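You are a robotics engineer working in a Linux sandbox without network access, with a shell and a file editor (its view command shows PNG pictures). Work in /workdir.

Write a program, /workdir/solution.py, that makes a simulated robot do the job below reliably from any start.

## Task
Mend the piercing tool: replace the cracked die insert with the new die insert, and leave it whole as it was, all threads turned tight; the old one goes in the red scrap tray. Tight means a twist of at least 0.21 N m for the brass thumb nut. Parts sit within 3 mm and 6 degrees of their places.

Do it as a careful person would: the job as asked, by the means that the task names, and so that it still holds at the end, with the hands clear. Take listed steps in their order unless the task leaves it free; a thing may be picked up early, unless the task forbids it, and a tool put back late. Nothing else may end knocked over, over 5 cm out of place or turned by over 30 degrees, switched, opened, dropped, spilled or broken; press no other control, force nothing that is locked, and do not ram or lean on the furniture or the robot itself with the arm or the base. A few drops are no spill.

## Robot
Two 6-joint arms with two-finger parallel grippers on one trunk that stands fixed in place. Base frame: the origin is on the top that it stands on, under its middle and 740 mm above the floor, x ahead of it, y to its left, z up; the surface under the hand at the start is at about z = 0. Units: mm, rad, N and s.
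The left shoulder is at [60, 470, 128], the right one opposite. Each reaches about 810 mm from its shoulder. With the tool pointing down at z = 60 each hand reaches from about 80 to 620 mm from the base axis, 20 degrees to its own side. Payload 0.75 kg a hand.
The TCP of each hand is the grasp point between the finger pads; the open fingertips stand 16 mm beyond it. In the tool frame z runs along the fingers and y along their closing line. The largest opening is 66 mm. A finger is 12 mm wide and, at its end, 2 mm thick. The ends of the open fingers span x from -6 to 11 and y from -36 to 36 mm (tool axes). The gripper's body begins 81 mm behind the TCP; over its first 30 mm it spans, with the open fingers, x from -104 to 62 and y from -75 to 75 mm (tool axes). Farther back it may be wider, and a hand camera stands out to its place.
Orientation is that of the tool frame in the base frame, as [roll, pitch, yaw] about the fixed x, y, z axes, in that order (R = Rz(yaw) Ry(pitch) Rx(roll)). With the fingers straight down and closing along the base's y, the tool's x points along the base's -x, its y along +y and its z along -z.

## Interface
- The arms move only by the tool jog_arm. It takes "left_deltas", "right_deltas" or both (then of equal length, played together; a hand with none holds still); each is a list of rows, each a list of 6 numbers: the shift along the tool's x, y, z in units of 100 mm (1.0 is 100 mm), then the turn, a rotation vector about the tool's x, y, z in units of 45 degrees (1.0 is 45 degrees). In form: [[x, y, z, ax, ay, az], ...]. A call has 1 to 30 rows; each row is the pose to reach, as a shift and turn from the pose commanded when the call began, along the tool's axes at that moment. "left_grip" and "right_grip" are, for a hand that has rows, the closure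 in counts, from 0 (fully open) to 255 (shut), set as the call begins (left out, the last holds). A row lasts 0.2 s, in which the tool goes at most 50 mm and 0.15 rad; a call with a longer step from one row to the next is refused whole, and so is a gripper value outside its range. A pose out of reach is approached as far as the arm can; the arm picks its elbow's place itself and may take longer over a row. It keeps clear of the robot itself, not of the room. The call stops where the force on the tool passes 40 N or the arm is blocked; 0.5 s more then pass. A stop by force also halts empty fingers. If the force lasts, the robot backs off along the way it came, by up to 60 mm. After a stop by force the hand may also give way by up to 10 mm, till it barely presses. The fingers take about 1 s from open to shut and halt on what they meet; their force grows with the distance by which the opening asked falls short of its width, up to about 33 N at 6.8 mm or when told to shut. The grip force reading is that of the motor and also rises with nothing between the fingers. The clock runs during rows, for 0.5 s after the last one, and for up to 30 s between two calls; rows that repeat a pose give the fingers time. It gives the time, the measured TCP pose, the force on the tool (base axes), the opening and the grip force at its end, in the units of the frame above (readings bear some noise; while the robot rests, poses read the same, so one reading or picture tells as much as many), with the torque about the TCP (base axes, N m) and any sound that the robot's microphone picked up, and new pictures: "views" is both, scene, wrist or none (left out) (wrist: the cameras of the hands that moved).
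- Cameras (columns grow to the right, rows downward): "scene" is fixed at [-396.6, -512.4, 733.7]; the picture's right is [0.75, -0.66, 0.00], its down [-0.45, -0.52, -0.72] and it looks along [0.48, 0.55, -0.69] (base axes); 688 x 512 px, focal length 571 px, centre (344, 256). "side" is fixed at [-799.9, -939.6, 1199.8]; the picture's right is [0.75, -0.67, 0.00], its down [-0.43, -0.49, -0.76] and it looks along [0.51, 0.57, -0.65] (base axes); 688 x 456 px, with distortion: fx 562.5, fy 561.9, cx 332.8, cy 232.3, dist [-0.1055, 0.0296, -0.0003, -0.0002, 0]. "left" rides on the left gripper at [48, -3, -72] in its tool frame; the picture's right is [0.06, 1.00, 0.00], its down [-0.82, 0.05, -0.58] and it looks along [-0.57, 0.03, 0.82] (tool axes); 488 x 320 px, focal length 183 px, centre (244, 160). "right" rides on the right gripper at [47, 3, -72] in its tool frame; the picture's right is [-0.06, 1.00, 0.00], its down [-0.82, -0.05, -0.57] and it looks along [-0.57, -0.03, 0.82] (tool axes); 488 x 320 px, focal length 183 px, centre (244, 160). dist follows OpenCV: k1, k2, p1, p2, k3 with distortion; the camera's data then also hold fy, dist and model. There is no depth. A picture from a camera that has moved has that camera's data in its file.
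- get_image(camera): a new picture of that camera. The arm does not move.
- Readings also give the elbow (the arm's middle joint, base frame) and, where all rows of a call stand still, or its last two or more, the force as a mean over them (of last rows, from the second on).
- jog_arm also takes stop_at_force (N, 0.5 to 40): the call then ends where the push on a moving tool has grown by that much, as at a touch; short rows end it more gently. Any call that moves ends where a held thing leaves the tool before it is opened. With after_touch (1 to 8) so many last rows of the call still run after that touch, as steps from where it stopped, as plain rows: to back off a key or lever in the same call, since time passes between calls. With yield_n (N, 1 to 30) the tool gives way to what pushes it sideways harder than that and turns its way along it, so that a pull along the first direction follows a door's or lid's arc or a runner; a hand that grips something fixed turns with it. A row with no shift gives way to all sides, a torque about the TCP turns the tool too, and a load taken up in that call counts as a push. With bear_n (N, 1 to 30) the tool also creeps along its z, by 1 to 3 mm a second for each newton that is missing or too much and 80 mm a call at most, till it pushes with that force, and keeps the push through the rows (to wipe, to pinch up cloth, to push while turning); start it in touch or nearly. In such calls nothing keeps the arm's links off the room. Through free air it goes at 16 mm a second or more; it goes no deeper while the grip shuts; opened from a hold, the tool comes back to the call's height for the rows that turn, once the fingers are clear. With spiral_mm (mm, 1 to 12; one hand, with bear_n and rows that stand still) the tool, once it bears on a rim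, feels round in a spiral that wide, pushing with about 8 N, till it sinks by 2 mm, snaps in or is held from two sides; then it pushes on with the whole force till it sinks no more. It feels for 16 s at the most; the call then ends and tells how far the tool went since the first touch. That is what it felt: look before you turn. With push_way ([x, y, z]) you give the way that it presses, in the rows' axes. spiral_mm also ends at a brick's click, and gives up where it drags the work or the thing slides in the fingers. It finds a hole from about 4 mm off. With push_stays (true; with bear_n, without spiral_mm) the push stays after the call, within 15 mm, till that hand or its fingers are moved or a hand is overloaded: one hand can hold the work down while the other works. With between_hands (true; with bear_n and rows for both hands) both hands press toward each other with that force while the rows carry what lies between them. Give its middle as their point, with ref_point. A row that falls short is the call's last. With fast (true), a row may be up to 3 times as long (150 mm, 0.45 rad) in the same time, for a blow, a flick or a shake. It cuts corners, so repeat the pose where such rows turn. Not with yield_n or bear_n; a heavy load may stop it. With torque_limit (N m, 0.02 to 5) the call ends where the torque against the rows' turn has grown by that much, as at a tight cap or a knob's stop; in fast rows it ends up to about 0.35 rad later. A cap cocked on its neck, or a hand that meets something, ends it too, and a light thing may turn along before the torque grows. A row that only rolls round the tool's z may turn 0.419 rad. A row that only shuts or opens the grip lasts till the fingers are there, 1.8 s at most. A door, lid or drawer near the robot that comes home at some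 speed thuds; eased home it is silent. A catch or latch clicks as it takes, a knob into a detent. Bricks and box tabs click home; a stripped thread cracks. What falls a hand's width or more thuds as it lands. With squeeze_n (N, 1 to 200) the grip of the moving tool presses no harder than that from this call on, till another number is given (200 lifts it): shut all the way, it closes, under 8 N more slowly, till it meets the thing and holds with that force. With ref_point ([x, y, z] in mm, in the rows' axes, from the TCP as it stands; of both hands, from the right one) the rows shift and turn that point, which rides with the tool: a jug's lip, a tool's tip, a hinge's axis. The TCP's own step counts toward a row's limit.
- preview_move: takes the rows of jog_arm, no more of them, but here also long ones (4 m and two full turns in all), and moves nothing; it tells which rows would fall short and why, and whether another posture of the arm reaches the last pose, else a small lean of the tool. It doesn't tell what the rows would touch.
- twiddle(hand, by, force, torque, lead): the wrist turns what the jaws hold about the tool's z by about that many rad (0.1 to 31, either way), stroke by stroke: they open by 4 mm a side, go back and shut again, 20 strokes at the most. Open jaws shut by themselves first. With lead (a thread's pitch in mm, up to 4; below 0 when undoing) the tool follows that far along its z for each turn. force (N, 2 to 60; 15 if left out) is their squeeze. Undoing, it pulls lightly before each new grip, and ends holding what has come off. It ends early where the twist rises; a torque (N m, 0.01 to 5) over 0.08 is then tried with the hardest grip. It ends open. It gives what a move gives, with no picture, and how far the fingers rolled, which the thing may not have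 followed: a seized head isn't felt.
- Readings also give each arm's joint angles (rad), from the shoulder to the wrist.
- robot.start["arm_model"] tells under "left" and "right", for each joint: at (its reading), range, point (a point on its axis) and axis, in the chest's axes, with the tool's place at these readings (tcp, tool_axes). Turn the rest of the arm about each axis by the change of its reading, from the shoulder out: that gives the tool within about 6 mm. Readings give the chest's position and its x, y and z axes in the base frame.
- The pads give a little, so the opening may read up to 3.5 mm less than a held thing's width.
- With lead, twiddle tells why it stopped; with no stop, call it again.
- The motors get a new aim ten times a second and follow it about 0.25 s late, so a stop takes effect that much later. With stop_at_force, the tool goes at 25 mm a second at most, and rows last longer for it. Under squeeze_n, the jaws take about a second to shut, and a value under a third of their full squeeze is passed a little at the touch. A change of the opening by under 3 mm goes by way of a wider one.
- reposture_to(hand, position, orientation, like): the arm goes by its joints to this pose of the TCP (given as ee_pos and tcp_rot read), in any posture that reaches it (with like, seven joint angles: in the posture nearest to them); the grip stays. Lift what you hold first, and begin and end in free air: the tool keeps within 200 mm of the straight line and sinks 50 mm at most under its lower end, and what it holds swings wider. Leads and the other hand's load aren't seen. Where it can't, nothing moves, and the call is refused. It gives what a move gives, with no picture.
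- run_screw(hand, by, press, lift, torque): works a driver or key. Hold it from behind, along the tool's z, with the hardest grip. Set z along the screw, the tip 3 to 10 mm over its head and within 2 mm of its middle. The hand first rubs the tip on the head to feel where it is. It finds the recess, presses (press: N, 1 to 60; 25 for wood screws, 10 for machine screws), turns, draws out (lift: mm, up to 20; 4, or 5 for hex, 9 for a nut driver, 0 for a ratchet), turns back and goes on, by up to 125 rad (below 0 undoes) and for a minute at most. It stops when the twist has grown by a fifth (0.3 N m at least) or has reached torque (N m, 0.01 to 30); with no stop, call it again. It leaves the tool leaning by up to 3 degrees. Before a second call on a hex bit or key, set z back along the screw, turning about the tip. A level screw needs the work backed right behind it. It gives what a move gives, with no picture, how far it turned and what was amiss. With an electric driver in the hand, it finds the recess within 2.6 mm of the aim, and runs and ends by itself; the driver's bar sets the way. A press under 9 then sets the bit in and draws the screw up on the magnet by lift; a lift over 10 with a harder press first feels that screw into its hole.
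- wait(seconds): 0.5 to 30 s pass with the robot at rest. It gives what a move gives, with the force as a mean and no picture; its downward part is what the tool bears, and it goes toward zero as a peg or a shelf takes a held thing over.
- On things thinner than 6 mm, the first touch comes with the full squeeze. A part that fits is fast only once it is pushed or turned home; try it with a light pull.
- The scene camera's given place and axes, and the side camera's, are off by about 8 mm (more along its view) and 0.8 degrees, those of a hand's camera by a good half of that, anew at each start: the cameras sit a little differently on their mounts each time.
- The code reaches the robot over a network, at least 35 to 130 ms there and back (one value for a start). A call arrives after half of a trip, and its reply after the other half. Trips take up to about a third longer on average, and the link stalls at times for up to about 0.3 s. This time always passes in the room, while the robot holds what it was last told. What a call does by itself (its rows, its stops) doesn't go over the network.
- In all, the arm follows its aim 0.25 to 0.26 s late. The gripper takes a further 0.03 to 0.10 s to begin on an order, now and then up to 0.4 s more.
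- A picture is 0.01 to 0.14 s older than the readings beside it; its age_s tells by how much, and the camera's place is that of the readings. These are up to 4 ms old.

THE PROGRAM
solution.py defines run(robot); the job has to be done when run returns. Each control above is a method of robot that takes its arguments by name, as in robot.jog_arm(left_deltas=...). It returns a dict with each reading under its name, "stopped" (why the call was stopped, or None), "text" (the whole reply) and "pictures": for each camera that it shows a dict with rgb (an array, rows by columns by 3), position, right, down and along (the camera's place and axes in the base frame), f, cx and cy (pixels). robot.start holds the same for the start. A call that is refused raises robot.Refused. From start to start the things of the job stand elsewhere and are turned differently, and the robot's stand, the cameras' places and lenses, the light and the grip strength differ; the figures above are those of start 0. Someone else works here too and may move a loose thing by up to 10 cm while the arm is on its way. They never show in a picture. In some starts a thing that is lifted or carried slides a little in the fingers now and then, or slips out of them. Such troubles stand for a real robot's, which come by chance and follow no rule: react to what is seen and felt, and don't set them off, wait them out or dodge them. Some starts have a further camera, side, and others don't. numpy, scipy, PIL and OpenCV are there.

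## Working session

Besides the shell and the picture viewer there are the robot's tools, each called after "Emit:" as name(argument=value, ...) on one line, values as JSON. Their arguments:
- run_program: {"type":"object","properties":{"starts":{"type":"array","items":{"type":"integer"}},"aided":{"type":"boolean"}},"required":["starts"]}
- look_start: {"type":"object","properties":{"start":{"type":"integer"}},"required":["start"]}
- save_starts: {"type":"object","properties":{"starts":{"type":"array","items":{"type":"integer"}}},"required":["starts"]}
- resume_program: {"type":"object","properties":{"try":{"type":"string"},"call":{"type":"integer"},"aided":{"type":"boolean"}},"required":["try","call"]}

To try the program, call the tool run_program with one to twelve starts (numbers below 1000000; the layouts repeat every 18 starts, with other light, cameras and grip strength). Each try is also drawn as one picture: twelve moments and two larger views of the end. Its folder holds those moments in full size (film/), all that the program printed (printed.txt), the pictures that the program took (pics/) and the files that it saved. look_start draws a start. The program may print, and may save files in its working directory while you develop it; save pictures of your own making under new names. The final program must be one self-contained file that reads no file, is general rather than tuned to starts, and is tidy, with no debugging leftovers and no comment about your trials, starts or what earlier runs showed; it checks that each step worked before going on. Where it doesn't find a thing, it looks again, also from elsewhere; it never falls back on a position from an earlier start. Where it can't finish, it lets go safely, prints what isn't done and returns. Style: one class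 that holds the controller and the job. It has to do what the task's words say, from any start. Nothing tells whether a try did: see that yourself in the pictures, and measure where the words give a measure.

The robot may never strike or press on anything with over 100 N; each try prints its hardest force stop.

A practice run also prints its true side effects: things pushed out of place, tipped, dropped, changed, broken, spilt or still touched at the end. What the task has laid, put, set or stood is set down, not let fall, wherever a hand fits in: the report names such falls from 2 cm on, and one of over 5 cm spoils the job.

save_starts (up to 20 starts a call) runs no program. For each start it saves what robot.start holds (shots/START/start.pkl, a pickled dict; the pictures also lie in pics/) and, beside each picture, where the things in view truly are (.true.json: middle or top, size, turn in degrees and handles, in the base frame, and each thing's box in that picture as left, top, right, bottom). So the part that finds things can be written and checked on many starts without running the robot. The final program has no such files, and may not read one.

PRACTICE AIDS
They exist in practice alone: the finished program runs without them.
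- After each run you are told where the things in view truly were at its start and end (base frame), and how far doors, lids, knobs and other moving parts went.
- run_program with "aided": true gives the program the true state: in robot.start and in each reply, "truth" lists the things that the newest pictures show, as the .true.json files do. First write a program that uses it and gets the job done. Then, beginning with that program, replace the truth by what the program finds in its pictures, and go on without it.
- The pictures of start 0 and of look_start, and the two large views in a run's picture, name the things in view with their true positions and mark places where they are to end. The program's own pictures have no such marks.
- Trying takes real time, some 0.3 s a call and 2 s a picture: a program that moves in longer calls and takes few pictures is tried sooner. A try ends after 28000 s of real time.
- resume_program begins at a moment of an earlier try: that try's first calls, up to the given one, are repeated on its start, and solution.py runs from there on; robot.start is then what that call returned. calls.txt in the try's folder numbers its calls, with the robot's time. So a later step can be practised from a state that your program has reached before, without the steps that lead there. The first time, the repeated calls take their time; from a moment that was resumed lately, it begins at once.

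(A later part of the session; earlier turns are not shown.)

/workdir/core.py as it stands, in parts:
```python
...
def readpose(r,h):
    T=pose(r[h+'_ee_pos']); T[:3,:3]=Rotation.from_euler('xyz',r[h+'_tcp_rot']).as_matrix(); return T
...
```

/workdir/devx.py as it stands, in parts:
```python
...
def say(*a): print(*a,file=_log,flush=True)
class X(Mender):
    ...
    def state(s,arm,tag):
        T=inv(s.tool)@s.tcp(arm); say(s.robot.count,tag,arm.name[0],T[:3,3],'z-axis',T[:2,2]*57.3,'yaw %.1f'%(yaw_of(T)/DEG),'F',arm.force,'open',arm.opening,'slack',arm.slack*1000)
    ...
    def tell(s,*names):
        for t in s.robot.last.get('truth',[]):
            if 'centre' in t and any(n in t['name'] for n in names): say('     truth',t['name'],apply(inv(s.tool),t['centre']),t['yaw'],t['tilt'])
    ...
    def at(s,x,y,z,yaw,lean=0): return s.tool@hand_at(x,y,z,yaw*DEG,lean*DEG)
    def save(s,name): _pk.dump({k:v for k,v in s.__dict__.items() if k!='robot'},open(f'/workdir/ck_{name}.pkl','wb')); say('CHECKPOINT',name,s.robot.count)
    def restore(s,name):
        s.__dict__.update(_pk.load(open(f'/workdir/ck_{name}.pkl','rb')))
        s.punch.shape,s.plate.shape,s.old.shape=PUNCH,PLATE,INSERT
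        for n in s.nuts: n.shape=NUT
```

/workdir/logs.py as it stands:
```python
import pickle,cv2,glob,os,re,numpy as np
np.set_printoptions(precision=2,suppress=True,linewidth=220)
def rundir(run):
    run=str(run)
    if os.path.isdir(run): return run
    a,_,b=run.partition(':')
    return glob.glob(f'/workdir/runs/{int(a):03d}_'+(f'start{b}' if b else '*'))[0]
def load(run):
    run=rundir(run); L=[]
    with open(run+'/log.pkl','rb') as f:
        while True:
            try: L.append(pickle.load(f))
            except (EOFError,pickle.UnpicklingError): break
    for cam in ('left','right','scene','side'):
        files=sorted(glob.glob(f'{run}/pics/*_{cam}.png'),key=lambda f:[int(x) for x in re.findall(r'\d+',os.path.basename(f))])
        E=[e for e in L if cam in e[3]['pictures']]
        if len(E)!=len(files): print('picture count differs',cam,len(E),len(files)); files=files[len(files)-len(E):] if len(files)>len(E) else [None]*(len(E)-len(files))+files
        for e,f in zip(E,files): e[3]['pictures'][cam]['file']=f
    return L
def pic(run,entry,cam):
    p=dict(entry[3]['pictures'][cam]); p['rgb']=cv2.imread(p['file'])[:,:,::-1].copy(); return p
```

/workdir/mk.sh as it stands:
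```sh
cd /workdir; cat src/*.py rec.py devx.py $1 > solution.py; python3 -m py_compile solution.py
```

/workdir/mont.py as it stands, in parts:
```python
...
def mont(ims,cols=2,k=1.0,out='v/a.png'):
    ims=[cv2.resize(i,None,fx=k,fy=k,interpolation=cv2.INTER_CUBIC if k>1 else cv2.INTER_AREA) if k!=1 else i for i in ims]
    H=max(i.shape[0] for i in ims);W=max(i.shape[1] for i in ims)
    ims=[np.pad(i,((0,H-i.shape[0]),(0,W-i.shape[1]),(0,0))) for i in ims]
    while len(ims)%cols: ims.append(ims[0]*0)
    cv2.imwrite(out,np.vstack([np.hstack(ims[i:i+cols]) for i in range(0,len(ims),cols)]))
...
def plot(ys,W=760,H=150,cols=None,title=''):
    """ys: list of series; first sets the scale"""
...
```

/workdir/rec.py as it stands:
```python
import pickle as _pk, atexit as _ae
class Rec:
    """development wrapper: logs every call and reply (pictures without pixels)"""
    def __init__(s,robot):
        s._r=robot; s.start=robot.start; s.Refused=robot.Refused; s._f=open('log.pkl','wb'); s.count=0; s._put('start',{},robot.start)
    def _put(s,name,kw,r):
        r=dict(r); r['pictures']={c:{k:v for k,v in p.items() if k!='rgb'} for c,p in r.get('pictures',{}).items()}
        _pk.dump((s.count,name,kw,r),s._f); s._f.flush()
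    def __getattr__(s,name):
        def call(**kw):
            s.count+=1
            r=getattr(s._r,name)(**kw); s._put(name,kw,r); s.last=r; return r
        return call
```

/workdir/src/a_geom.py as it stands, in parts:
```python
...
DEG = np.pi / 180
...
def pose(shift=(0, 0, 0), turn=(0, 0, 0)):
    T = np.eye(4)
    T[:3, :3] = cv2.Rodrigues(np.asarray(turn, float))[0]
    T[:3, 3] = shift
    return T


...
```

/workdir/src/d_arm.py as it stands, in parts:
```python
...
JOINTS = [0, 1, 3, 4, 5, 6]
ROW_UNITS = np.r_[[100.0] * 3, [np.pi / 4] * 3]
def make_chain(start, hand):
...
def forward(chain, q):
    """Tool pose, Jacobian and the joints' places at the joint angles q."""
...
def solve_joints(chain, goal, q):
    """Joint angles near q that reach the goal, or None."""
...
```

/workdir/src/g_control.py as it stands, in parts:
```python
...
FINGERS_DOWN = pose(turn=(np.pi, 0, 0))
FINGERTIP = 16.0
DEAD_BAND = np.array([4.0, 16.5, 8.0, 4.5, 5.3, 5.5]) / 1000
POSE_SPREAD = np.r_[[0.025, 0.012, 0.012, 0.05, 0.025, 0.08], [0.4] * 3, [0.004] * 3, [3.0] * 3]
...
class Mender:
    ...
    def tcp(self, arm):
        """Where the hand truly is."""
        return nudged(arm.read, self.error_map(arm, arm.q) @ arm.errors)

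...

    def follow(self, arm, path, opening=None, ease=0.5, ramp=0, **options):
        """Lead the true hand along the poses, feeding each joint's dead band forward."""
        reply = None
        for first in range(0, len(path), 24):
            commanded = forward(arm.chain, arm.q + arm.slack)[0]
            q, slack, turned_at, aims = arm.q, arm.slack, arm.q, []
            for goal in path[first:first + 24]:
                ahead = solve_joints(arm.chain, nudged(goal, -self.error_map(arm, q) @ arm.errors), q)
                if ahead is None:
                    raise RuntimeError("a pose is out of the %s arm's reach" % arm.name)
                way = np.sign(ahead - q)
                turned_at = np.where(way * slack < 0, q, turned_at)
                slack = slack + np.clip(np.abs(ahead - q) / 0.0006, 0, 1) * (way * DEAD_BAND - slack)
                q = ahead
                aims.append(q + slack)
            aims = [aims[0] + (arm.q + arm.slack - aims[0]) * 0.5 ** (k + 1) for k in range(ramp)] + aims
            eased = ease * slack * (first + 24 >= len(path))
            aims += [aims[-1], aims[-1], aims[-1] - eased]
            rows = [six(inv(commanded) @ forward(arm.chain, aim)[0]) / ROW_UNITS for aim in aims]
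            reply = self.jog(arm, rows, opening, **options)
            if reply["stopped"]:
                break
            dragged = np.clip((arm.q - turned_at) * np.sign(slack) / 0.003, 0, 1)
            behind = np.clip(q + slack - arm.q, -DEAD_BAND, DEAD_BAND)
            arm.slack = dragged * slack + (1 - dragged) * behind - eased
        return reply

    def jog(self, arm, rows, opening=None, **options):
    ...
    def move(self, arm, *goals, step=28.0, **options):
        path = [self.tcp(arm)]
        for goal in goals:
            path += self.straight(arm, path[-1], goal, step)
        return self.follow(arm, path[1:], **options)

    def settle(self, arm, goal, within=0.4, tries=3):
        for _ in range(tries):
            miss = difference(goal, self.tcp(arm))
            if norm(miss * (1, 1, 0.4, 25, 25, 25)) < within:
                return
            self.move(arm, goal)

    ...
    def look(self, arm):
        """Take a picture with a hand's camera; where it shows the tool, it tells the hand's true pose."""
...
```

View /workdir/start0/pics/000_scene.png

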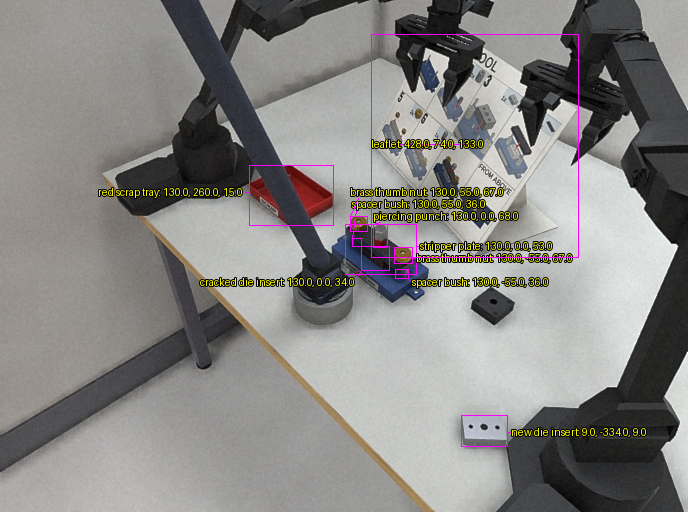

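```bash
cd /workdir && cat runs/006_start17/dev.txt | cut -c1-260 | tail -40; python3 -c "
import json
for t in json.load(open('shots/0/pics/000_scene.true.json')): print(t)
" 2>&1 | cut -c1-330 | head -30; ls shots/0/pics runs
```

```text
   19 move [200.  70.  75.] miss [-0.8  3.1 -2.4  0.2  0.8  0.5] F [-1.6  1.1  2.3]
   20 move [200.  70.  75.] miss [ 0.3  0.5 -2.1 -0.2  0.4  0.2] F [ 6.   6.6 -2.7]
   21 move [200.  70.  75.] miss [ 0.3  0.3 -2.1 -0.3  0.3  0.1] F [ 8.2  8.6 -1. ]
   22 move [200.  70.  75.] miss [ 0.4  0.5 -1.8 -0.1  0.2  0.2] F [ 0.9  2.2 -3.8]
   23 look 0.96 124 [-0.4 -3.1 -0.1 -0.1 -0.1  0.1]
     truth piercing punch [200.  70.  48.] -87.0 1
   24 move [200.  70.  53.] miss [-0.4  1.2  0.6  0.   0.5  0. ] F [ 0.4  1.6 17.4]
24 in holder r [198.8  69.6  53.6] z-axis [-0.  -0.5] yaw 0.0 F [ 0.4  1.6 17.4] open 23.8 slack [  3.4   4.2  11.   -7.6 -11.4  11.5]
   25 look 0.98 122 [ 0.1 -1.4  0.4 -0.  -0.1  0. ]
     truth piercing punch [198.  69.  30.] -87.0 0
   27 move [200.  70. 120.] miss [ 1.2  1.3 -2.4 -0.3  0.3  0. ] F [ 1.8  2.7 -7. ]
   28 look 0.86 194 [ 0.6 -2.   1.9 -0.2  0.1  0. ]
     truth piercing punch [198.  69.  30.] -87.0 0
   29 move [ 55.   0. 120.] miss [ 0.6  0.5 -2.4 -0.5 -0.1 -0.1] F [-1.6 -6.5 -2.5]
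   30 look 0.93 540 [-0.1  0.   0.3 -0.   0.2  0.1]
   31 move [55.  0. 78.] miss [ 2.   0.6 -2.7 -0.4  0.   0.1] F [1.7 6.6 3.7]
   32 move [55.  0. 78.] miss [-0.3 -1.  -5.  -0.4  0.   0.1] F [ 1.   1.7 -5.5]
   33 move [55.  0. 78.] miss [ 1.7 -1.2 -2.7 -0.5  0.1 -0.3] F [-1.8 -2.1 -6.9]
   34 move [55.  0. 78.] miss [ 0.3 -0.3 -2.6 -0.3  0.1  0.3] F [ 3.7 11.7 -0.2]
   35 look 0.89 583 [-0.1  0.3 -0.1 -0.2  0.1 -0.1]
   36 move [55.  0. 78.] miss [ 0.2 -0.5 -3.8 -0.4  0.  -0.2] F [ 3.9 10.3 -2. ]
   37 move [55.  0. 78.] miss [ 0.  -0.3 -2.6 -0.4  0.1  0.5] F [-0.6  2.7 -5.1]
   38 move [55.  0. 78.] miss [ 0.4 -0.3 -2.5 -0.4 -0.1 -0.1] F [ 1.8  6.8 -2.4]
38 at nut r [55.3  0.4 75.5] z-axis [0.4 0.1] yaw -0.1 F [ 1.8  6.8 -2.4] open 49.8 slack [  0.2 -15.6   5.1   6.1  -3.2  -1.2]
CHECKPOINT nut 38
   # 39 ['stopped: the force on the tool changed by as much as was asked; the commanded pose is now the measured one', 'fingers rolled: -2.321', 'strokes: 5']
39 twiddled t=121 r [54.6  0.2 76.2] z-axis [0.4 1.1] yaw 115.1 F [-2.4 -8.9 -2.6] open 66.0 slack [  0.2 -15.6   5.1   6.1  -3.2  -1.2]
   40 look 0.90 576 [-0.3 -0.2 -0.2  0.   0.1  0.1]
     truth brass thumb nut [-55.   0.  67.] -90.0 0
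     truth brass thumb nut [55.  0. 67.] 22.0 0
   # 41 ['fingers rolled: -4.992', 'strokes: 6']
41 twiddled t=189 r [54.9  0.  76.5] z-axis [0.7 0.9] yaw 135.5 F [ 1.1  1.6 -0.1] open 45.1 slack [  0.2 -15.6   5.1   6.1  -3.2  -1.2]
   42 look 0.85 425 [-0.1  0.3 -0.2 -0.1  0.2  0.1]
     truth brass thumb nut [-55.   0.  67.] -90.0 0
     truth brass thumb nut [55.  0. 68.] -65.0 0
   # 43 ['fingers rolled: -12.566', 'strokes: 5']
43 twiddled t=252 r [54.8 -0.2 77.7] z-axis [0.6 0.8] yaw 134.2 F [0.3 2.4 0.4] open 42.0 slack [  0.2 -15.6   5.1   6.1  -3.2  -1.2]
   44 look 0.76 382 [ 0.2  0.2  0.2 -0.2  0.1 -0.1]
     truth brass thumb nut [-55.   0.  67.] -90.0 0
     truth brass thumb nut [55.  0. 71.] -68.0 0
time_s
things
runs:
002_start13
004_start2
005_start10
005_start17
005_start4
006_start17
007_start17
007_start2
008_start17
008_start2

shots/0/pics:
000_left.json
000_left.png
000_left.true.json
000_right.json
000_right.png
000_right.true.json
000_scene.json
000_scene.png
000_scene.true.json
000_side.json
000_side.png
000_side.true.json
```

```bash
cd /workdir && python3 -c "
import json
for t in json.load(open('shots/0/pics/000_scene.true.json'))['things']: print(t)
" 2>&1 | cut -c1-330 | head -30; cat runs/006_start17/calls.txt | tail -8 | cut -c1-200; ls runs/006_start17 runs/006_start17/pics | head -60; tail -30 runs/006_start17/printed.txt | cut -c1-250
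```

```text
{'name': 'new die insert', 'centre': [9.0, -334.0, 9.0], 'size': [56.0, 36.0, 18.0], 'yaw': -44.0, 'tilt': 0, 'foot_top_z': [0.0, 18.0], 'box': [461, 415, 507, 446]}
{'name': 'stripper plate', 'centre': [130.0, 0.0, 53.0], 'size': [140.0, 36.0, 12.0], 'yaw': -90.0, 'tilt': 0, 'foot_top_z': [47.0, 59.0], 'box': [345, 224, 416, 274]}
{'name': 'piercing punch', 'centre': [130.0, 0.0, 68.0], 'size': [22.0, 25.0, 49.0], 'yaw': -90.0, 'tilt': 0, 'foot_top_z': [44.0, 93.0], 'box': [373, 224, 387, 247]}
{'name': 'spacer bush', 'centre': [130.0, 55.0, 36.0], 'size': [22.0, 22.0, 22.0], 'yaw': -90.0, 'tilt': 0, 'foot_top_z': [25.0, 47.0], 'box': [352, 238, 361, 246]}
{'name': 'spacer bush', 'centre': [130.0, -55.0, 36.0], 'size': [22.0, 22.0, 22.0], 'yaw': -90.0, 'tilt': 0, 'foot_top_z': [25.0, 47.0], 'box': [395, 269, 408, 278]}
{'name': 'brass thumb nut', 'centre': [130.0, 55.0, 67.0], 'size': [30.0, 30.0, 16.0], 'yaw': -90.0, 'tilt': 0, 'foot_top_z': [59.0, 75.0], 'box': [350, 216, 367, 231]}
{'name': 'brass thumb nut', 'centre': [130.0, -55.0, 67.0], 'size': [30.0, 30.0, 16.0], 'yaw': -90.0, 'tilt': 0, 'foot_top_z': [59.0, 75.0], 'box': [394, 247, 412, 263]}
{'name': 'cracked die insert', 'centre': [130.0, 0.0, 34.0], 'size': [56.0, 36.0, 18.0], 'yaw': -90.0, 'tilt': 0, 'foot_top_z': [25.0, 43.0], 'box': [361, 246, 389, 270]}
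{'name': 'leaflet', 'centre': [428.0, 74.0, 133.0], 'size': [420.0, 193.0, 265.0], 'yaw': -107.0, 'tilt': 0, 'foot_top_z': [0.0, 265.0], 'box': [371, 34, 578, 257]}
{'name': 'red scrap tray', 'centre': [130.0, 260.0, 15.0], 'size': [150.0, 110.0, 30.0], 'yaw': -90.0, 'tilt': 0, 'foot_top_z': [0.0, 30.0], 'box': [249, 165, 333, 225]}
37 51.7 s jog_arm
38 53.0 s jog_arm
39 121.4 s twiddle
40 121.5 s get_image
41 188.7 s twiddle
42 188.7 s get_image
43 252.5 s twiddle
44 252.5 s get_image
runs/006_start17:
calls.txt
dev.txt
film
film.png
log.pkl
pics
printed.txt
solution.py
views.pkl

runs/006_start17/pics:
000_left.json
000_left.png
000_right.json
000_right.png
000_scene.json
000_scene.png
000_side.json
000_side.png
004_right.json
004_right.png
006_right.json
006_right.png
008_right.json
008_right.png
014_right.json
014_right.png
017_right.json
017_right.png
019_right.json
019_right.png
021_right.json
021_right.png
027_right.json
027_right.png
030_right.json
030_right.png
033_right.json
033_right.png
036_right.json
036_right.png
042_right.json
042_right.png
049_right.json
049_right.png
052_right.json
052_right.png
055_right.json
055_right.png
```

```bash
cd /workdir && python3 - <<'E'
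import re
s=open('src/g_control.py').read()
s=s.replace("[4.0, 16.5, 8.0, 4.5, 5.3, 5.5]","[1.5, 13.0, 6.5, 1.5, 2.0, 1.5]").replace("ease=0.5, ramp=0, ","ease=0.5, ")
s=s.replace("            aims = [aims[0] + (arm.q + arm.slack - aims[0]) * 0.5 ** (k + 1) for k in range(ramp)] + aims\n","")
open('src/g_control.py','w').write(s)
E
cat > exp5.py <<'E'
def run(robot):
    s=X.__new__(X); s.robot=Rec(robot); s.restore('nut'); L,R=s.arms
    def roll(angle,rise=0,opening=None,wait=0,step=0.41,**k):
        n=int(np.ceil(abs(angle)/step))
        rows=[np.zeros(6)]*wait+[np.array([0,0,-rise,0,0,angle])*i/n/ROW_UNITS for i in range(1,n+1)]
        try: r=s.jog(R,rows,opening,**k)
        except s.robot.Refused as e:
            say('REFUSED',e); r=s.jog(R,[x*(0,0,0,0,0,1) for x in rows],opening,**k)
        s.state(R,'t=%.1f roll %.2f M %s ff %s'%(r['t'],angle,r['right_moment'],r['right_finger_force'])); return r
    g=s.at(55,0,79,-100); s.move(R,g); s.settle(R,g); s.look(R); s.settle(R,g)
    for k in range(26):
        roll(-200*DEG,0.7,opening=0,wait=1,views='wrist' if k%2==0 else 'none'); s.tell('nut')
        if k>=4 and k%2==0:
            z0=s.tcp(R)[2,3]; s.jog(R,np.array([[0,0,-6,0,0,0],[0,0,-12,0,0,0],[0,0,-12,0,0,0]])/ROW_UNITS); s.state(R,'pulled')
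            if s.tcp(R)[2,3]-z0>3: break
            s.jog(R,np.array([[0,0,12,0,0,0]])/ROW_UNITS)
        roll(200*DEG,0,opening=42,wait=1)
    s.look(R); s.tell('nut')
    s.nuts[1].seated=False; R.load=s.nuts[1]; R.load.in_hand=pose((0,0,19))@FINGERS_DOWN
    s.move(R,s.at(55,0,115,0),step=6); s.look(R); s.tell('nut'); s.save('nutoff')
    for p in ((55,0,115,60),(40,0,120,-60),(20,0,115,0),(120,0,100,0)):
        s.move(R,s.at(*p)); s.look(R); s.tell('nut')
E
./mk.sh exp5.py || sh mk.sh exp5.py
```

```text
bash: ./mk.sh: Permission denied
```

Emit:
resume_program(try="006_start17", call=38, aided=true)

```text
start 17: the program ran to its end; ended at 153 s after 47 calls; force stops 0; side effects: pierce nut is still touched; picture: runs/009_start17/film.png
truly, at the start (base frame, mm): new die insert middle [50.0, -152.0, 9.0], turned -175.0 degrees; stripper plate middle [180.0, -50.0, 53.0], turned -90.0 degrees; piercing punch middle [180.0, -50.0, 68.0], turned -90.0 degrees; brass thumb nut middle [180.0, 5.0, 67.0], turned -90.0 degrees; brass thumb nut middle [180.0, -105.0, 67.0], turned -90.0 degrees; cracked die insert middle [180.0, -50.0, 34.0], turned -90.0 degrees; scrap tray top [180.0, 210.0, 4.0], turned -90.0 degrees; leaflet middle [454.0, -92.0, 133.0], turned -80.0 degrees; red scrap tray middle [180.0, 210.0, 15.0], turned -90.0 degrees
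truly, at the end (base frame, mm): new die insert middle [50.0, -152.0, 9.0], turned -175.0 degrees; stripper plate middle [180.0, -50.0, 53.0], turned -90.0 degrees; piercing punch middle [249.0, -248.0, 30.0], turned -87.0 degrees; brass thumb nut middle [180.0, 5.0, 67.0], turned -90.0 degrees; brass thumb nut middle [179.0, -170.0, 83.0], turned -160.0 degrees; cracked die insert middle [180.0, -50.0, 34.0], turned -90.0 degrees; scrap tray top [180.0, 210.0, 4.0], turned -90.0 degrees; red scrap tray middle [180.0, 210.0, 15.0], turned -90.0 degrees; leaflet middle [454.0, -92.0, 133.0], turned -80.0 degrees
```

```bash
cd /workdir && chmod +x mk.sh; grep -v "\[-55" runs/009_start17/dev.txt | sed 's/slack.*//' | cut -c1-220; ls runs/009_start17/pics/*right.png | tail -6 | xargs python3 mont.py 3 0.8
```

```text
   1 move [55.  0. 79.] miss [ 2.  -0.2 -0.9 -0.1 -0.2 -0.1] F [ 0.6  1.4 -2.6]
   2 move [55.  0. 79.] miss [-0.1 -0.8 -0.4 -0.3 -0.1  0.3] F [ 2.2  5.4 -1. ]
   3 move [55.  0. 79.] miss [-0.1  0.8 -0.1  0.2  0.1  0.1] F [-1.3 -0.5 -4.2]
   4 move [55.  0. 79.] miss [ 1.2  0.2 -0.2  0.1  0.1  0.1] F [ 0.8  6.  -3. ]
   5 look 0.83 527 [ 0.1 -0.   0.2 -0.3  0.7 -0. ]
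   6 move [55.  0. 79.] miss [-0.9 -1.  -2.7 -0.4  0.  -0.1] F [ 3.8  6.7 -2.8]
   7 move [55.  0. 79.] miss [-0.9  0.5  0.2  0.1  0.  -0.1] F [-0.3 -0.1 -7.7]
   8 move [55.  0. 79.] miss [ 0.1 -0.2  0.2  0.   0.1 -0. ] F [-1.7 -2.5 -3.2]
9 t=68.8 roll -3.49 M [0.59, -0.09, 0.0] ff 32.8 r [55.1 -0.6 79.9] z-axis [-0.3  0.6] yaw 99.2 F [-1.4  0.4  0. ] open 28.3 
     truth brass thumb nut [55.  0. 68.] 111.0 0
10 t=71.6 roll 3.49 M [-0.13, 0.03, -0.02] ff 0.0 r [55.   0.8 80. ] z-axis [-0.1  0.3] yaw -99.1 F [1.2 5.4 0.2] open 42.4 
11 t=74.3 roll -3.49 M [0.38, -0.15, 0.02] ff 33.2 r [55.1  0.  80.5] z-axis [-0.4  0.7] yaw 99.2 F [-0.8  0.5 -5.1] open 27.0 
     truth brass thumb nut [55.  0. 68.] -57.0 0
12 t=77.9 roll 3.49 M [0.31, -0.08, -0.02] ff 0.0 r [56.1  0.6 80.9] z-axis [0.2 0.3] yaw -99.6 F [-1.6 -4.8 -3.8] open 42.0 
13 t=80.7 roll -3.49 M [0.66, -0.11, -0.05] ff 33.0 r [55.1 -0.5 81.4] z-axis [-0.2  0.8] yaw 99.2 F [-1.3 -0.9 -0.7] open 29.0 
     truth brass thumb nut [55.  0. 69.] 142.0 0
14 t=83.5 roll 3.49 M [-0.09, 0.01, 0.03] ff 0.1 r [54.7  0.4 81.7] z-axis [-0.2  0.2] yaw -99.4 F [ 0.8  4.7 -0.8] open 42.0 
15 t=86.4 roll -3.49 M [0.6, 0.03, -0.07] ff 33.3 r [55.1 -0.1 82.1] z-axis [-0.3  0.8] yaw 99.0 F [-1.2 -0.4  0.4] open 27.0 
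     truth brass thumb nut [55.  0. 70.] -16.0 0
16 t=89.2 roll 3.49 M [0.17, -0.07, 0.0] ff 0.1 r [55.4  0.7 82.1] z-axis [-0.   0.3] yaw -99.3 F [ 1.5 -0.3 -3.3] open 42.0 
17 t=92.1 roll -3.49 M [0.68, -0.08, -0.08] ff 33.1 r [55.  -0.4 83.1] z-axis [-0.3  0.8] yaw 99.3 F [-1.5 -1.4  0.7] open 28.9 
     truth brass thumb nut [55.  0. 70.] -177.0 0
18 pulled r [55.1 -0.8 85.5] z-axis [0.2 0.5] yaw 100.1 F [ -3.   -3.4 -22.9] open 28.7 
20 t=97.3 roll 3.49 M [-0.28, 0.05, 0.06] ff 0.0 r [54.1  0.7 84.9] z-axis [-0.2  0.3] yaw -99.7 F [2.2 5.3 1.7] open 41.6 
21 t=100.1 roll -3.49 M [0.26, -0.05, -0.08] ff 32.2 r [55.2  0.2 85. ] z-axis [-0.3  0.9] yaw 99.4 F [0.6 1.4 1.4] open 27.2 
     truth brass thumb nut [55.  0. 71.] 28.0 0
22 t=102.8 roll 3.49 M [-0.18, -0.07, 0.04] ff 0.1 r [55.2  1.1 84.9] z-axis [-0.2  0.3] yaw -99.2 F [ 0.   2.5 -0.4] open 42.2 
23 t=105.6 roll -3.49 M [0.54, -0.14, 0.0] ff 33.0 r [55.2 -1.  85.1] z-axis [-0.3  0.8] yaw 99.3 F [0.  3.8 3.6] open 28.7 
     truth brass thumb nut [55.  0. 72.] -134.0 0
24 pulled r [55.4 -1.2 87.7] z-axis [0.  0.6] yaw 100.1 F [ -4.   -4.8 -20.9] open 28.3 
26 t=110.7 roll 3.49 M [0.21, -0.05, 0.0] ff 0.1 r [54.7  0.6 85.5] z-axis [-0.3  0.3] yaw -99.4 F [-1.5 -2.1 -1.9] open 42.2 
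27 t=113.6 roll -3.49 M [0.52, -0.01, -0.07] ff 33.1 r [55.3 -0.8 86.1] z-axis [-0.4  0.6] yaw 99.2 F [0.1 3.6 2.6] open 28.7 
     truth brass thumb nut [55.  0. 72.] 63.0 0
28 t=116.8 roll 3.49 M [-0.4, 0.2, -0.02] ff 0.1 r [55.1  0.5 86. ] z-axis [-0.2  0.4] yaw -99.4 F [1.1 5.5 1.2] open 41.7 
29 t=119.8 roll -3.49 M [0.22, -0.03, -0.04] ff 33.4 r [55.   0.  86.4] z-axis [-0.4  0.9] yaw 99.0 F [0.1 2.6 1.1] open 27.0 
     truth brass thumb nut [55.  0. 73.] -102.0 0
30 pulled r [55.3 -0.3 87.5] z-axis [-0.2  0.8] yaw 99.8 F [ -1.9  -2.9 -27.5] open 27.0 
32 t=124.8 roll 3.49 M [-0.41, 0.05, 0.03] ff 0.0 r [54.6  0.4 87.3] z-axis [-0.2  0.2] yaw -99.2 F [1.6 6.4 2.1] open 41.9 
33 t=127.6 roll -3.49 M [0.59, -0.17, 0.0] ff 32.7 r [55.  -0.3 87.6] z-axis [-0.3  0.7] yaw 99.2 F [-2.1 -1.   0.3] open 29.0 
     truth brass thumb nut [55.  0. 74.] 97.0 0
34 t=130.6 roll 3.49 M [0.13, -0.05, 0.04] ff 0.0 r [55.3  0.5 87.7] z-axis [-0.1  0.4] yaw -99.7 F [ 0.8  0.6 -1.1] open 42.0 
35 t=133.5 roll -3.49 M [-0.16, 0.07, -0.02] ff 33.3 r [55.4  0.1 88.2] z-axis [-0.4  0.7] yaw 99.1 F [ 1.4  3.  -0.1] open 27.0 
     truth brass thumb nut [55.  0. 75.] -61.0 0
36 pulled r [55.7 -0.6 91.6] z-axis [0.2 0.5] yaw 99.8 F [  1.1   2.4 -12.4] open 27.0 
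   37 look 0.82 652 [-0.3  0.3  0.3 -0.7 -0.5  0.1]
     truth brass thumb nut [56.  0. 78.] -60.0 1
   38 move [ 55.   0. 115.] miss [ 1.5 -0.4  6.   0.4 -0.1  0.1] F [ 1.5  4.7 -5. ]
   39 look 0.94 387 [ 0.2 -0.   0.1  0.3  0.1 -0. ]
     truth brass thumb nut [ 56.   2. 107.] -160.0 1
CHECKPOINT nutoff 39
   40 move [ 55.   0. 115.] miss [ 0.1  0.1  3.9  0.4 -0.2 -0.1] F [-1.9 -1.8  0.6]
   41 look 0.81 307 [-0.2 -1.2 -0.6  0.4  0.3 -0.1]
     truth brass thumb nut [ 55.   0. 105.] -100.0 1
   42 move [ 40.   0. 120.] miss [-1.   0.4  1.  -0.   0.  -0.1] F [-3.3 -7.2 -1.1]
   43 look 0.88 391 [0.5 0.2 0.  0.  0.2 0. ]
     truth brass thumb nut [ 40.  -1. 107.] 140.0 1
   44 move [ 20.   0. 115.] miss [ 1.5 -0.5 -0.4 -0.  -0.1 -0.1] F [ -3.  -13.3  -3.8]
   45 look 0.96 381 [-0.2 -0.1  0.1  0.2 -0.  -0.1]
     truth brass thumb nut [ 21.   1. 101.] -160.0 1
   46 move [120.   0. 100.] miss [-1.9  1.2 -2.7 -0.4  0.2  0.1] F [ 2.5 10.2 -1.9]
   47 look 0.95 238 [ 0.5 -0.9  0.2 -0.1  0.   0. ]
     truth brass thumb nut [120.  -1.  83.] -160.0 1
```

View /workdir/v/a.png

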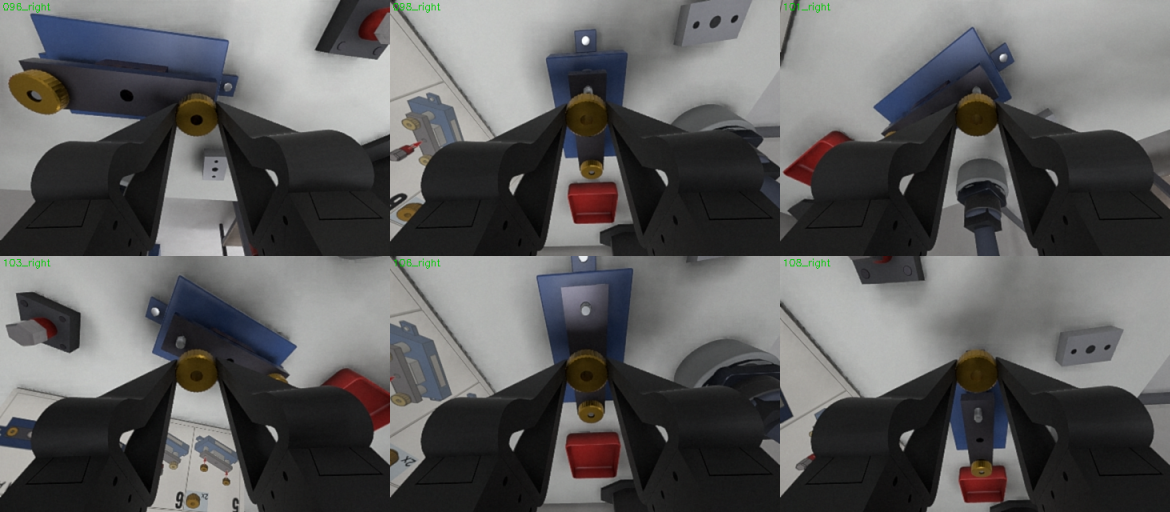

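```bash
cd /workdir && tail -12 runs/009_start17/calls.txt | head -6
cat > exp6.py <<'E'
def run(robot):
    s=X.__new__(X); s.robot=Rec(robot); s.restore('nutoff'); L,R=s.arms
    def roll(angle,rise=0,opening=None,wait=0,step=0.41,**k):
        n=int(np.ceil(abs(angle)/step))
        rows=[np.zeros(6)]*wait+[np.array([0,0,-rise,0,0,angle])*i/n/ROW_UNITS for i in range(1,n+1)]
        r=s.jog(R,rows,opening,**k)
        s.state(R,'t=%.1f roll %.2f M %s ff %s'%(r['t'],angle,r['right_moment'],r['right_finger_force'])); return r
    g=s.at(56,0,96,100); s.move(R,g,step=8); s.settle(R,g); s.look(R); s.settle(R,g); s.look(R); s.tell('nut')
    for k in range(7):
        s.jog(R,np.array([[0,0,1,0,0,0],[0,0,2,0,0,0]])/ROW_UNITS,views='wrist' if k==6 else 'none'); s.state(R,'down'); s.tell('nut')
    for k in range(18):
        r=roll(200*DEG,-0.7,opening=0,wait=1,step=0.3,torque_limit=0.25,views='wrist'); s.tell('nut')
        if r['stopped']: break
        roll(-200*DEG,0,opening=42,wait=1)
    roll(-100*DEG,0,opening=42,wait=1)
    roll(0.001,0,opening=0,wait=1)
    for k in range(12):
        r=roll(0.02,0,views='wrist' if k%3==2 else 'none'); s.tell('nut')
        if abs(r['right_moment'][2])>0.6: break
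    roll(0.001,0,opening=42,wait=1)
    s.move(R,s.at(55,0,125,0),step=6); s.look(R); s.tell('nut')
E
./mk.sh exp6.py
```

```text
74 134.7 s jog_arm
75 134.7 s get_image
76 139.5 s jog_arm
77 139.6 s get_image
78 142.8 s jog_arm
79 142.8 s get_image
```

Emit:
resume_program(try="009_start17", call=77, aided=true)

```text
start 17: the program ran to its end; ended at 211 s after 42 calls; force stops 0; side effects: none; picture: runs/010_start17/film.png
truly, at the start (base frame, mm): new die insert middle [50.0, -152.0, 9.0], turned -175.0 degrees; stripper plate middle [180.0, -50.0, 53.0], turned -90.0 degrees; piercing punch middle [180.0, -50.0, 68.0], turned -90.0 degrees; brass thumb nut middle [180.0, 5.0, 67.0], turned -90.0 degrees; brass thumb nut middle [180.0, -105.0, 67.0], turned -90.0 degrees; cracked die insert middle [180.0, -50.0, 34.0], turned -90.0 degrees; scrap tray top [180.0, 210.0, 4.0], turned -90.0 degrees; leaflet middle [454.0, -92.0, 133.0], turned -80.0 degrees; red scrap tray middle [180.0, 210.0, 15.0], turned -90.0 degrees
truly, at the end (base frame, mm): new die insert middle [50.0, -152.0, 9.0], turned -175.0 degrees; stripper plate middle [180.0, -50.0, 53.0], turned -90.0 degrees; piercing punch middle [249.0, -248.0, 30.0], turned -87.0 degrees; spacer bush middle [180.0, 5.0, 36.0], turned -90.0 degrees; brass thumb nut middle [180.0, 5.0, 67.0], turned -90.0 degrees; brass thumb nut middle [85.0, -57.0, 8.0], turned 135.0 degrees; cracked die insert middle [180.0, -50.0, 34.0], turned -90.0 degrees; scrap tray top [180.0, 210.0, 4.0], turned -90.0 degrees; red scrap tray middle [180.0, 210.0, 15.0], turned -90.0 degrees; leaflet middle [454.0, -92.0, 133.0], turned -80.0 degrees
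```

```bash
cd /workdir && grep -v "\[-55" runs/010_start17/dev.txt | sed 's/slack.*//' | cut -c1-220
```

```text
   1 move [56.  0. 96.] miss [ 0.   0.8  4.3  0.6 -0.2 -0.3] F [-0.8 -5.1 -0.3]
   2 move [56.  0. 96.] miss [ 0.4 -0.7 -0.2 -0.   0.1  0.1] F [-1.1 -4.4  1. ]
   3 move [56.  0. 96.] miss [ 0.   0.6  0.4 -0.   0.1  0.1] F [ 0.3 -0.8  1.4]
   4 move [56.  0. 96.] miss [-0.2 -0.  -1.5  0.  -0.   0.1] F [ 4.5 11.7  0.5]
   5 look 0.86 613 [-0.4  0.2  0.2 -0.5 -0.5  0.1]
   6 move [56.  0. 96.] miss [-1.  -0.1 -0.3 -0.3 -0.1  0.1] F [ 2.7  9.4 -0.3]
   7 move [56.  0. 96.] miss [ 0.3  0.2 -0.9  0.1  0.1 -0.3] F [ 4.6 12.9 -0.2]
   8 move [56.  0. 96.] miss [-0.1 -0.7 -0.6 -0.1  0.2 -0. ] F [ 1.8  3.8 -4.2]
   9 look 0.82 587 [-0.1  0.4  0.3 -0.2 -0.3  0.1]
     truth brass thumb nut [57.  0. 82.] -60.0 2
10 down r [56.2 -0.1 95.7] z-axis [0.2 0. ] yaw 100.0 F [ 1.   4.2 -1.2] open 27.0 
     truth brass thumb nut [56.  0. 82.] -60.0 1
11 down r [55.1  0.6 96. ] z-axis [-0.1  0. ] yaw 100.0 F [ 1.3  2.9 -0.6] open 27.0 
     truth brass thumb nut [55.  1. 82.] -60.0 1
12 down r [54.1  0.7 95.8] z-axis [-0.5  0.2] yaw 100.0 F [3.5 9.  1.3] open 27.0 
     truth brass thumb nut [54.  1. 82.] -60.0 1
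13 down r [53.3  1.2 95.8] z-axis [-0.8  0.2] yaw 100.0 F [1.7 8.1 3.9] open 27.0 
     truth brass thumb nut [53.  2. 82.] -60.0 1
14 down r [52.8  1.4 95.3] z-axis [-0.9  0.3] yaw 100.0 F [3.4 6.2 7.3] open 27.0 
     truth brass thumb nut [53.  2. 81.] -60.0 1
15 down r [52.8  1.4 95.3] z-axis [-1.   0.3] yaw 100.0 F [ 2.8  9.2 11.9] open 27.0 
     truth brass thumb nut [53.  2. 81.] -60.0 1
16 down r [52.8  1.2 95.3] z-axis [-1.2  0.4] yaw 100.0 F [ 2.5  7.8 14.4] open 27.0 
     truth brass thumb nut [53.  2. 81.] -60.0 2
17 t=162.8 roll 3.49 M [0.05, -0.13, 0.07] ff 33.1 r [52.3  4.2 95.1] z-axis [-2.3 -0. ] yaw -99.2 F [ 1.6 -0.6  6.8] open 27.0 
     truth brass thumb nut [52.  4. 81.] 101.0 2
18 t=166.4 roll -3.49 M [-0.31, 0.26, 0.02] ff 0.1 r [52.9  1.4 93. ] z-axis [-1.6  0.3] yaw 99.4 F [1.5 1.4 5.2] open 42.0 
19 t=170.1 roll 3.49 M [-0.42, 0.07, 0.07] ff 17.9 r [53.   1.3 92.3] z-axis [-2.1 -0.3] yaw -99.2 F [1.6 3.2 5.3] open 0.0 
     truth brass thumb nut [  7. -95.   8.] 135.0 0
20 t=173.7 roll -3.49 M [-0.08, 0.06, -0.04] ff 0.1 r [52.9  1.1 91.9] z-axis [-1.6  0.2] yaw 99.2 F [1.1 0.4 2.7] open 41.6 
21 t=177.5 roll 3.49 M [-0.32, 0.01, 0.06] ff 25.5 r [53.5  0.7 91.1] z-axis [-2.  -0.4] yaw -99.2 F [-0.1  2.8  4.6] open 0.0 
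     truth brass thumb nut [  7. -95.   8.] 135.0 0
22 t=181.0 roll -3.49 M [-0.15, 0.02, -0.02] ff 0.2 r [53.3  0.4 90.7] z-axis [-1.3  0.3] yaw 99.6 F [-0.4 -1.3  4.3] open 42.2 
23 t=184.6 roll 3.49 M [-0.41, 0.19, -0.01] ff 25.8 r [53.5  0.5 90.3] z-axis [-2.  -0.5] yaw -99.2 F [2.1 4.4 4.9] open 0.0 
     truth brass thumb nut [  7. -95.   8.] 135.0 0
24 t=188.2 roll -3.49 M [0.31, -0.16, 0.04] ff 0.0 r [53.2  0.2 89.8] z-axis [-1.3  0.3] yaw 99.4 F [-1.6 -6.9  0.8] open 41.2 
   # 25 ['stopped in row 4 (right hand): the held thing left the tool; the commanded pose is now the measured one']
25 t=190.1 roll 3.49 M [0.25, -0.21, 0.08] ff 17.3 r [53.5  1.3 90.5] z-axis [-1.2  0.2] yaw 84.8 F [-1.3 -0.3 -0.5] open 0.0 
     truth brass thumb nut [  7. -95.   8.] 135.0 0
   # 26 ['right hand out of reach, approached as far as the arm can: row 5 (row 5: joint 6 at its end (1 is at the shoulder); short by 1.0 mm and 0.14 rad)']
26 t=192.2 roll -1.75 M [-0.11, 0.11, -0.03] ff 0.0 r [53.9  1.1 90.5] z-axis [-1.7  0.3] yaw 156.5 F [1.  1.8 0.4] open 41.7 
27 t=193.8 roll 0.00 M [0.01, 0.01, 0.05] ff 24.9 r [53.9  1.1 90.5] z-axis [-1.7  0.2] yaw 156.9 F [0.4 1.5 0. ] open 0.0 
28 t=194.5 roll 0.02 M [-0.07, 0.02, 0.02] ff 25.2 r [53.9  1.  90.5] z-axis [-1.7  0.3] yaw 156.0 F [0.7 1.8 1. ] open 0.0 
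     truth brass thumb nut [  7. -95.   8.] 135.0 0
29 t=195.3 roll 0.02 M [-0.06, 0.02, 0.04] ff 25.7 r [53.8  0.7 90.5] z-axis [-1.6  0.3] yaw 154.4 F [ 0.7 -0.7  0.3] open 0.0 
     truth brass thumb nut [  7. -95.   8.] 135.0 0
30 t=196.1 roll 0.02 M [0.02, 0.01, 0.04] ff 25.2 r [53.8  0.7 90.5] z-axis [-1.6  0.3] yaw 153.4 F [-0.4 -3.5 -0.4] open 0.0 
     truth brass thumb nut [  7. -95.   8.] 135.0 0
31 t=196.8 roll 0.02 M [-0.09, 0.01, 0.02] ff 25.6 r [53.7  0.7 90.5] z-axis [-1.6  0.3] yaw 152.6 F [ 1.2  1.4 -0.5] open 0.0 
     truth brass thumb nut [  7. -95.   8.] 135.0 0
32 t=197.6 roll 0.02 M [-0.13, 0.08, 0.03] ff 25.6 r [53.7  0.7 90.5] z-axis [-1.5  0.3] yaw 151.2 F [ 0.4  1.7 -0.2] open 0.0 
     truth brass thumb nut [  7. -95.   8.] 135.0 0
33 t=198.3 roll 0.02 M [-0.07, 0.0, 0.04] ff 25.4 r [53.8  0.7 90.5] z-axis [-1.6  0.3] yaw 150.4 F [0.5 1.2 0.4] open 0.0 
     truth brass thumb nut [  7. -95.   8.] 135.0 0
34 t=199.1 roll 0.02 M [-0.1, 0.02, -0.02] ff 25.3 r [53.8  0.4 90.4] z-axis [-1.6  0.4] yaw 149.0 F [0.3 1.9 0.1] open 0.0 
     truth brass thumb nut [  7. -95.   8.] 135.0 0
35 t=199.8 roll 0.02 M [-0.06, 0.04, 0.01] ff 25.5 r [53.8  0.4 90.4] z-axis [-1.5  0.2] yaw 148.1 F [1.  1.3 0.2] open 0.0 
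     truth brass thumb nut [  7. -95.   8.] 135.0 0
36 t=200.6 roll 0.02 M [-0.08, 0.05, 0.01] ff 25.6 r [53.8  0.4 90.4] z-axis [-1.5  0.3] yaw 146.9 F [0.3 2.  0.3] open 0.0 
     truth brass thumb nut [  7. -95.   8.] 135.0 0
37 t=201.3 roll 0.02 M [-0.09, 0.05, 0.03] ff 25.3 r [53.9  0.4 90.3] z-axis [-1.6  0.3] yaw 145.6 F [0.2 1.8 0.6] open 0.0 
     truth brass thumb nut [  7. -95.   8.] 135.0 0
38 t=202.1 roll 0.02 M [-0.38, 0.1, 0.03] ff 25.4 r [53.9  0.4 90.3] z-axis [-1.5  0.3] yaw 144.4 F [1.  3.1 2.1] open 0.0 
     truth brass thumb nut [  7. -95.   8.] 135.0 0
39 t=202.9 roll 0.02 M [-0.35, 0.11, 0.03] ff 25.6 r [53.9  0.4 90.2] z-axis [-1.5  0.3] yaw 143.5 F [1.  2.8 1.6] open 0.0 
     truth brass thumb nut [  7. -95.   8.] 135.0 0
40 t=205.3 roll 0.00 M [-0.02, 0.01, 0.01] ff 0.1 r [53.9  0.1 90.2] z-axis [-1.5  0.2] yaw 143.2 F [0.4 2.  1.3] open 41.6 
   41 move [ 55.   0. 125.] miss [ 0.8 -0.4 -3.8 -0.4  0.  -0.2] F [ 1.   1.3 -6.5]
   42 look 0.95 420 [-0.2 -0.1  0.1  0.1  0.  -0.1]
     truth brass thumb nut [  7. -95.   8.] 135.0 0
```

```bash
cd /workdir
cat > ident.py <<'E'
from core import *
from mont import plot
def series(run,h):
    L=load(run); ch=make_chain(L[0][3],h); cmd=readpose(L[0][3],h); q=ch.at.copy(); out=[]
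    for n,name,kw,r in L:
        if h+'_ee_pos' not in r: continue
        T=readpose(r,h); qa=np.array(r[h+'_joint angles'])[JOINTS]; q=solve_joints(ch,T,qa); q=solve_joints(ch,T,q)
        path=[]
        if name=='jog_arm' and h+'_deltas' in kw:
            qq=out[-1].qc
            for row in np.array(kw[h+'_deltas'])*ROW_UNITS:
                c=cmd@pose(row[:3],row[3:]); qq=solve_joints(ch,c,qq); qq=solve_joints(ch,c,qq); path.append(qq)
            cmd=c
            if r['stopped']: cmd=T
        elif out: continue
        qc=solve_joints(ch,cmd,solve_joints(ch,cmd,q)); J=forward(ch,q)[1]
        tau=J[:3].T@np.array(r[h+'_contact_force'])/1000+J[3:].T@np.array(r[h+'_moment'])
        out.append(Record(n=n,q=q,qa=qa,qc=qc,tau=tau,path=np.array(path),T=T,t=r['t'],text=r['text']))
    return ch,out
if __name__=='__main__':
    import sys
    ch,S=series(sys.argv[1],sys.argv[2]); print(len(S))
    d=np.array([s.qc-s.q for s in S])*1000; tau=np.array([s.tau for s in S]); dq=np.r_[np.zeros((1,6)),np.diff([s.q for s in S],axis=0)]*1000
    ims=[]
    for j in range(6):
        k=np.polyfit(tau[:,j],d[:,j],1); res=d[:,j]-np.polyval(k,tau[:,j]); print(j,k,res.std(),'q-qa',np.std([s.q[j]-s.qa[j] for s in S])*1000)
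        ims.append(plot([d[:,j],np.polyval(k,tau[:,j])],W=1100,H=150,cols=np.sign(dq[:,j])*(abs(dq[:,j])>2),title=f'j{j+1}'))
    mont(ims,1)
E
python3 ident.py 8:17 right; cat exp4.py
```

```text
242
0 [-2.91 -3.15] 2.01232812288454 q-qa 0.7352447333792602
1 [-3.66 -3.1 ] 6.390195068210918 q-qa 0.7883017640522048
2 [-1.1   0.24] 2.8274576439154573 q-qa 0.8164536624382864
3 [-0.67  6.57] 1.9178252669766058 q-qa 0.7660268268391693
4 [ 0.1  -0.39] 3.0144357701462043 q-qa 0.9385293641547084
5 [-21.2   -5.15] 3.6239139963482376 q-qa 1.153033811813749
def run(robot):
    s=X(Rec(robot)); s.setup(); L,R=s.arms; rng=np.random.default_rng(1); out=[]
    s.move(L,shifted(s.tcp(L),(-50,30,40)),s.at(-230,0,260,180))
    s.move(R,shifted(s.tcp(R),(-50,-20,30)),s.at(130,0,170,0))
    for k in range(48):
        mode=k//12; opt=[dict(),dict(),dict(),dict(ease=1.0)][mode]
        DEAD_BAND[:]=np.array([(2,14,7,2,3,2),(1,13,6,1,1.5,1),(.01,11,5,.01,.01,.01),(1,13,6,1,1.5,1)][mode])/1000
        g=s.at(130+rng.uniform(-3,3),rng.uniform(-3,3),85+20*(k%2),rng.uniform(-3,3))
        for i in range(5):
            q0=R.q.copy(); sl=R.slack.copy()
            if i<4: s.move(R,g,step=5,**opt)
            else: g=s.tcp(R); s.jog(R,np.zeros((4,6)))
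            qt=solve_joints(R.chain,g,R.q)
            out.append(np.r_[mode,i,difference(s.tcp(R),g),qt-q0,R.q-q0,sl])
    np.save('out.npy',out)
```

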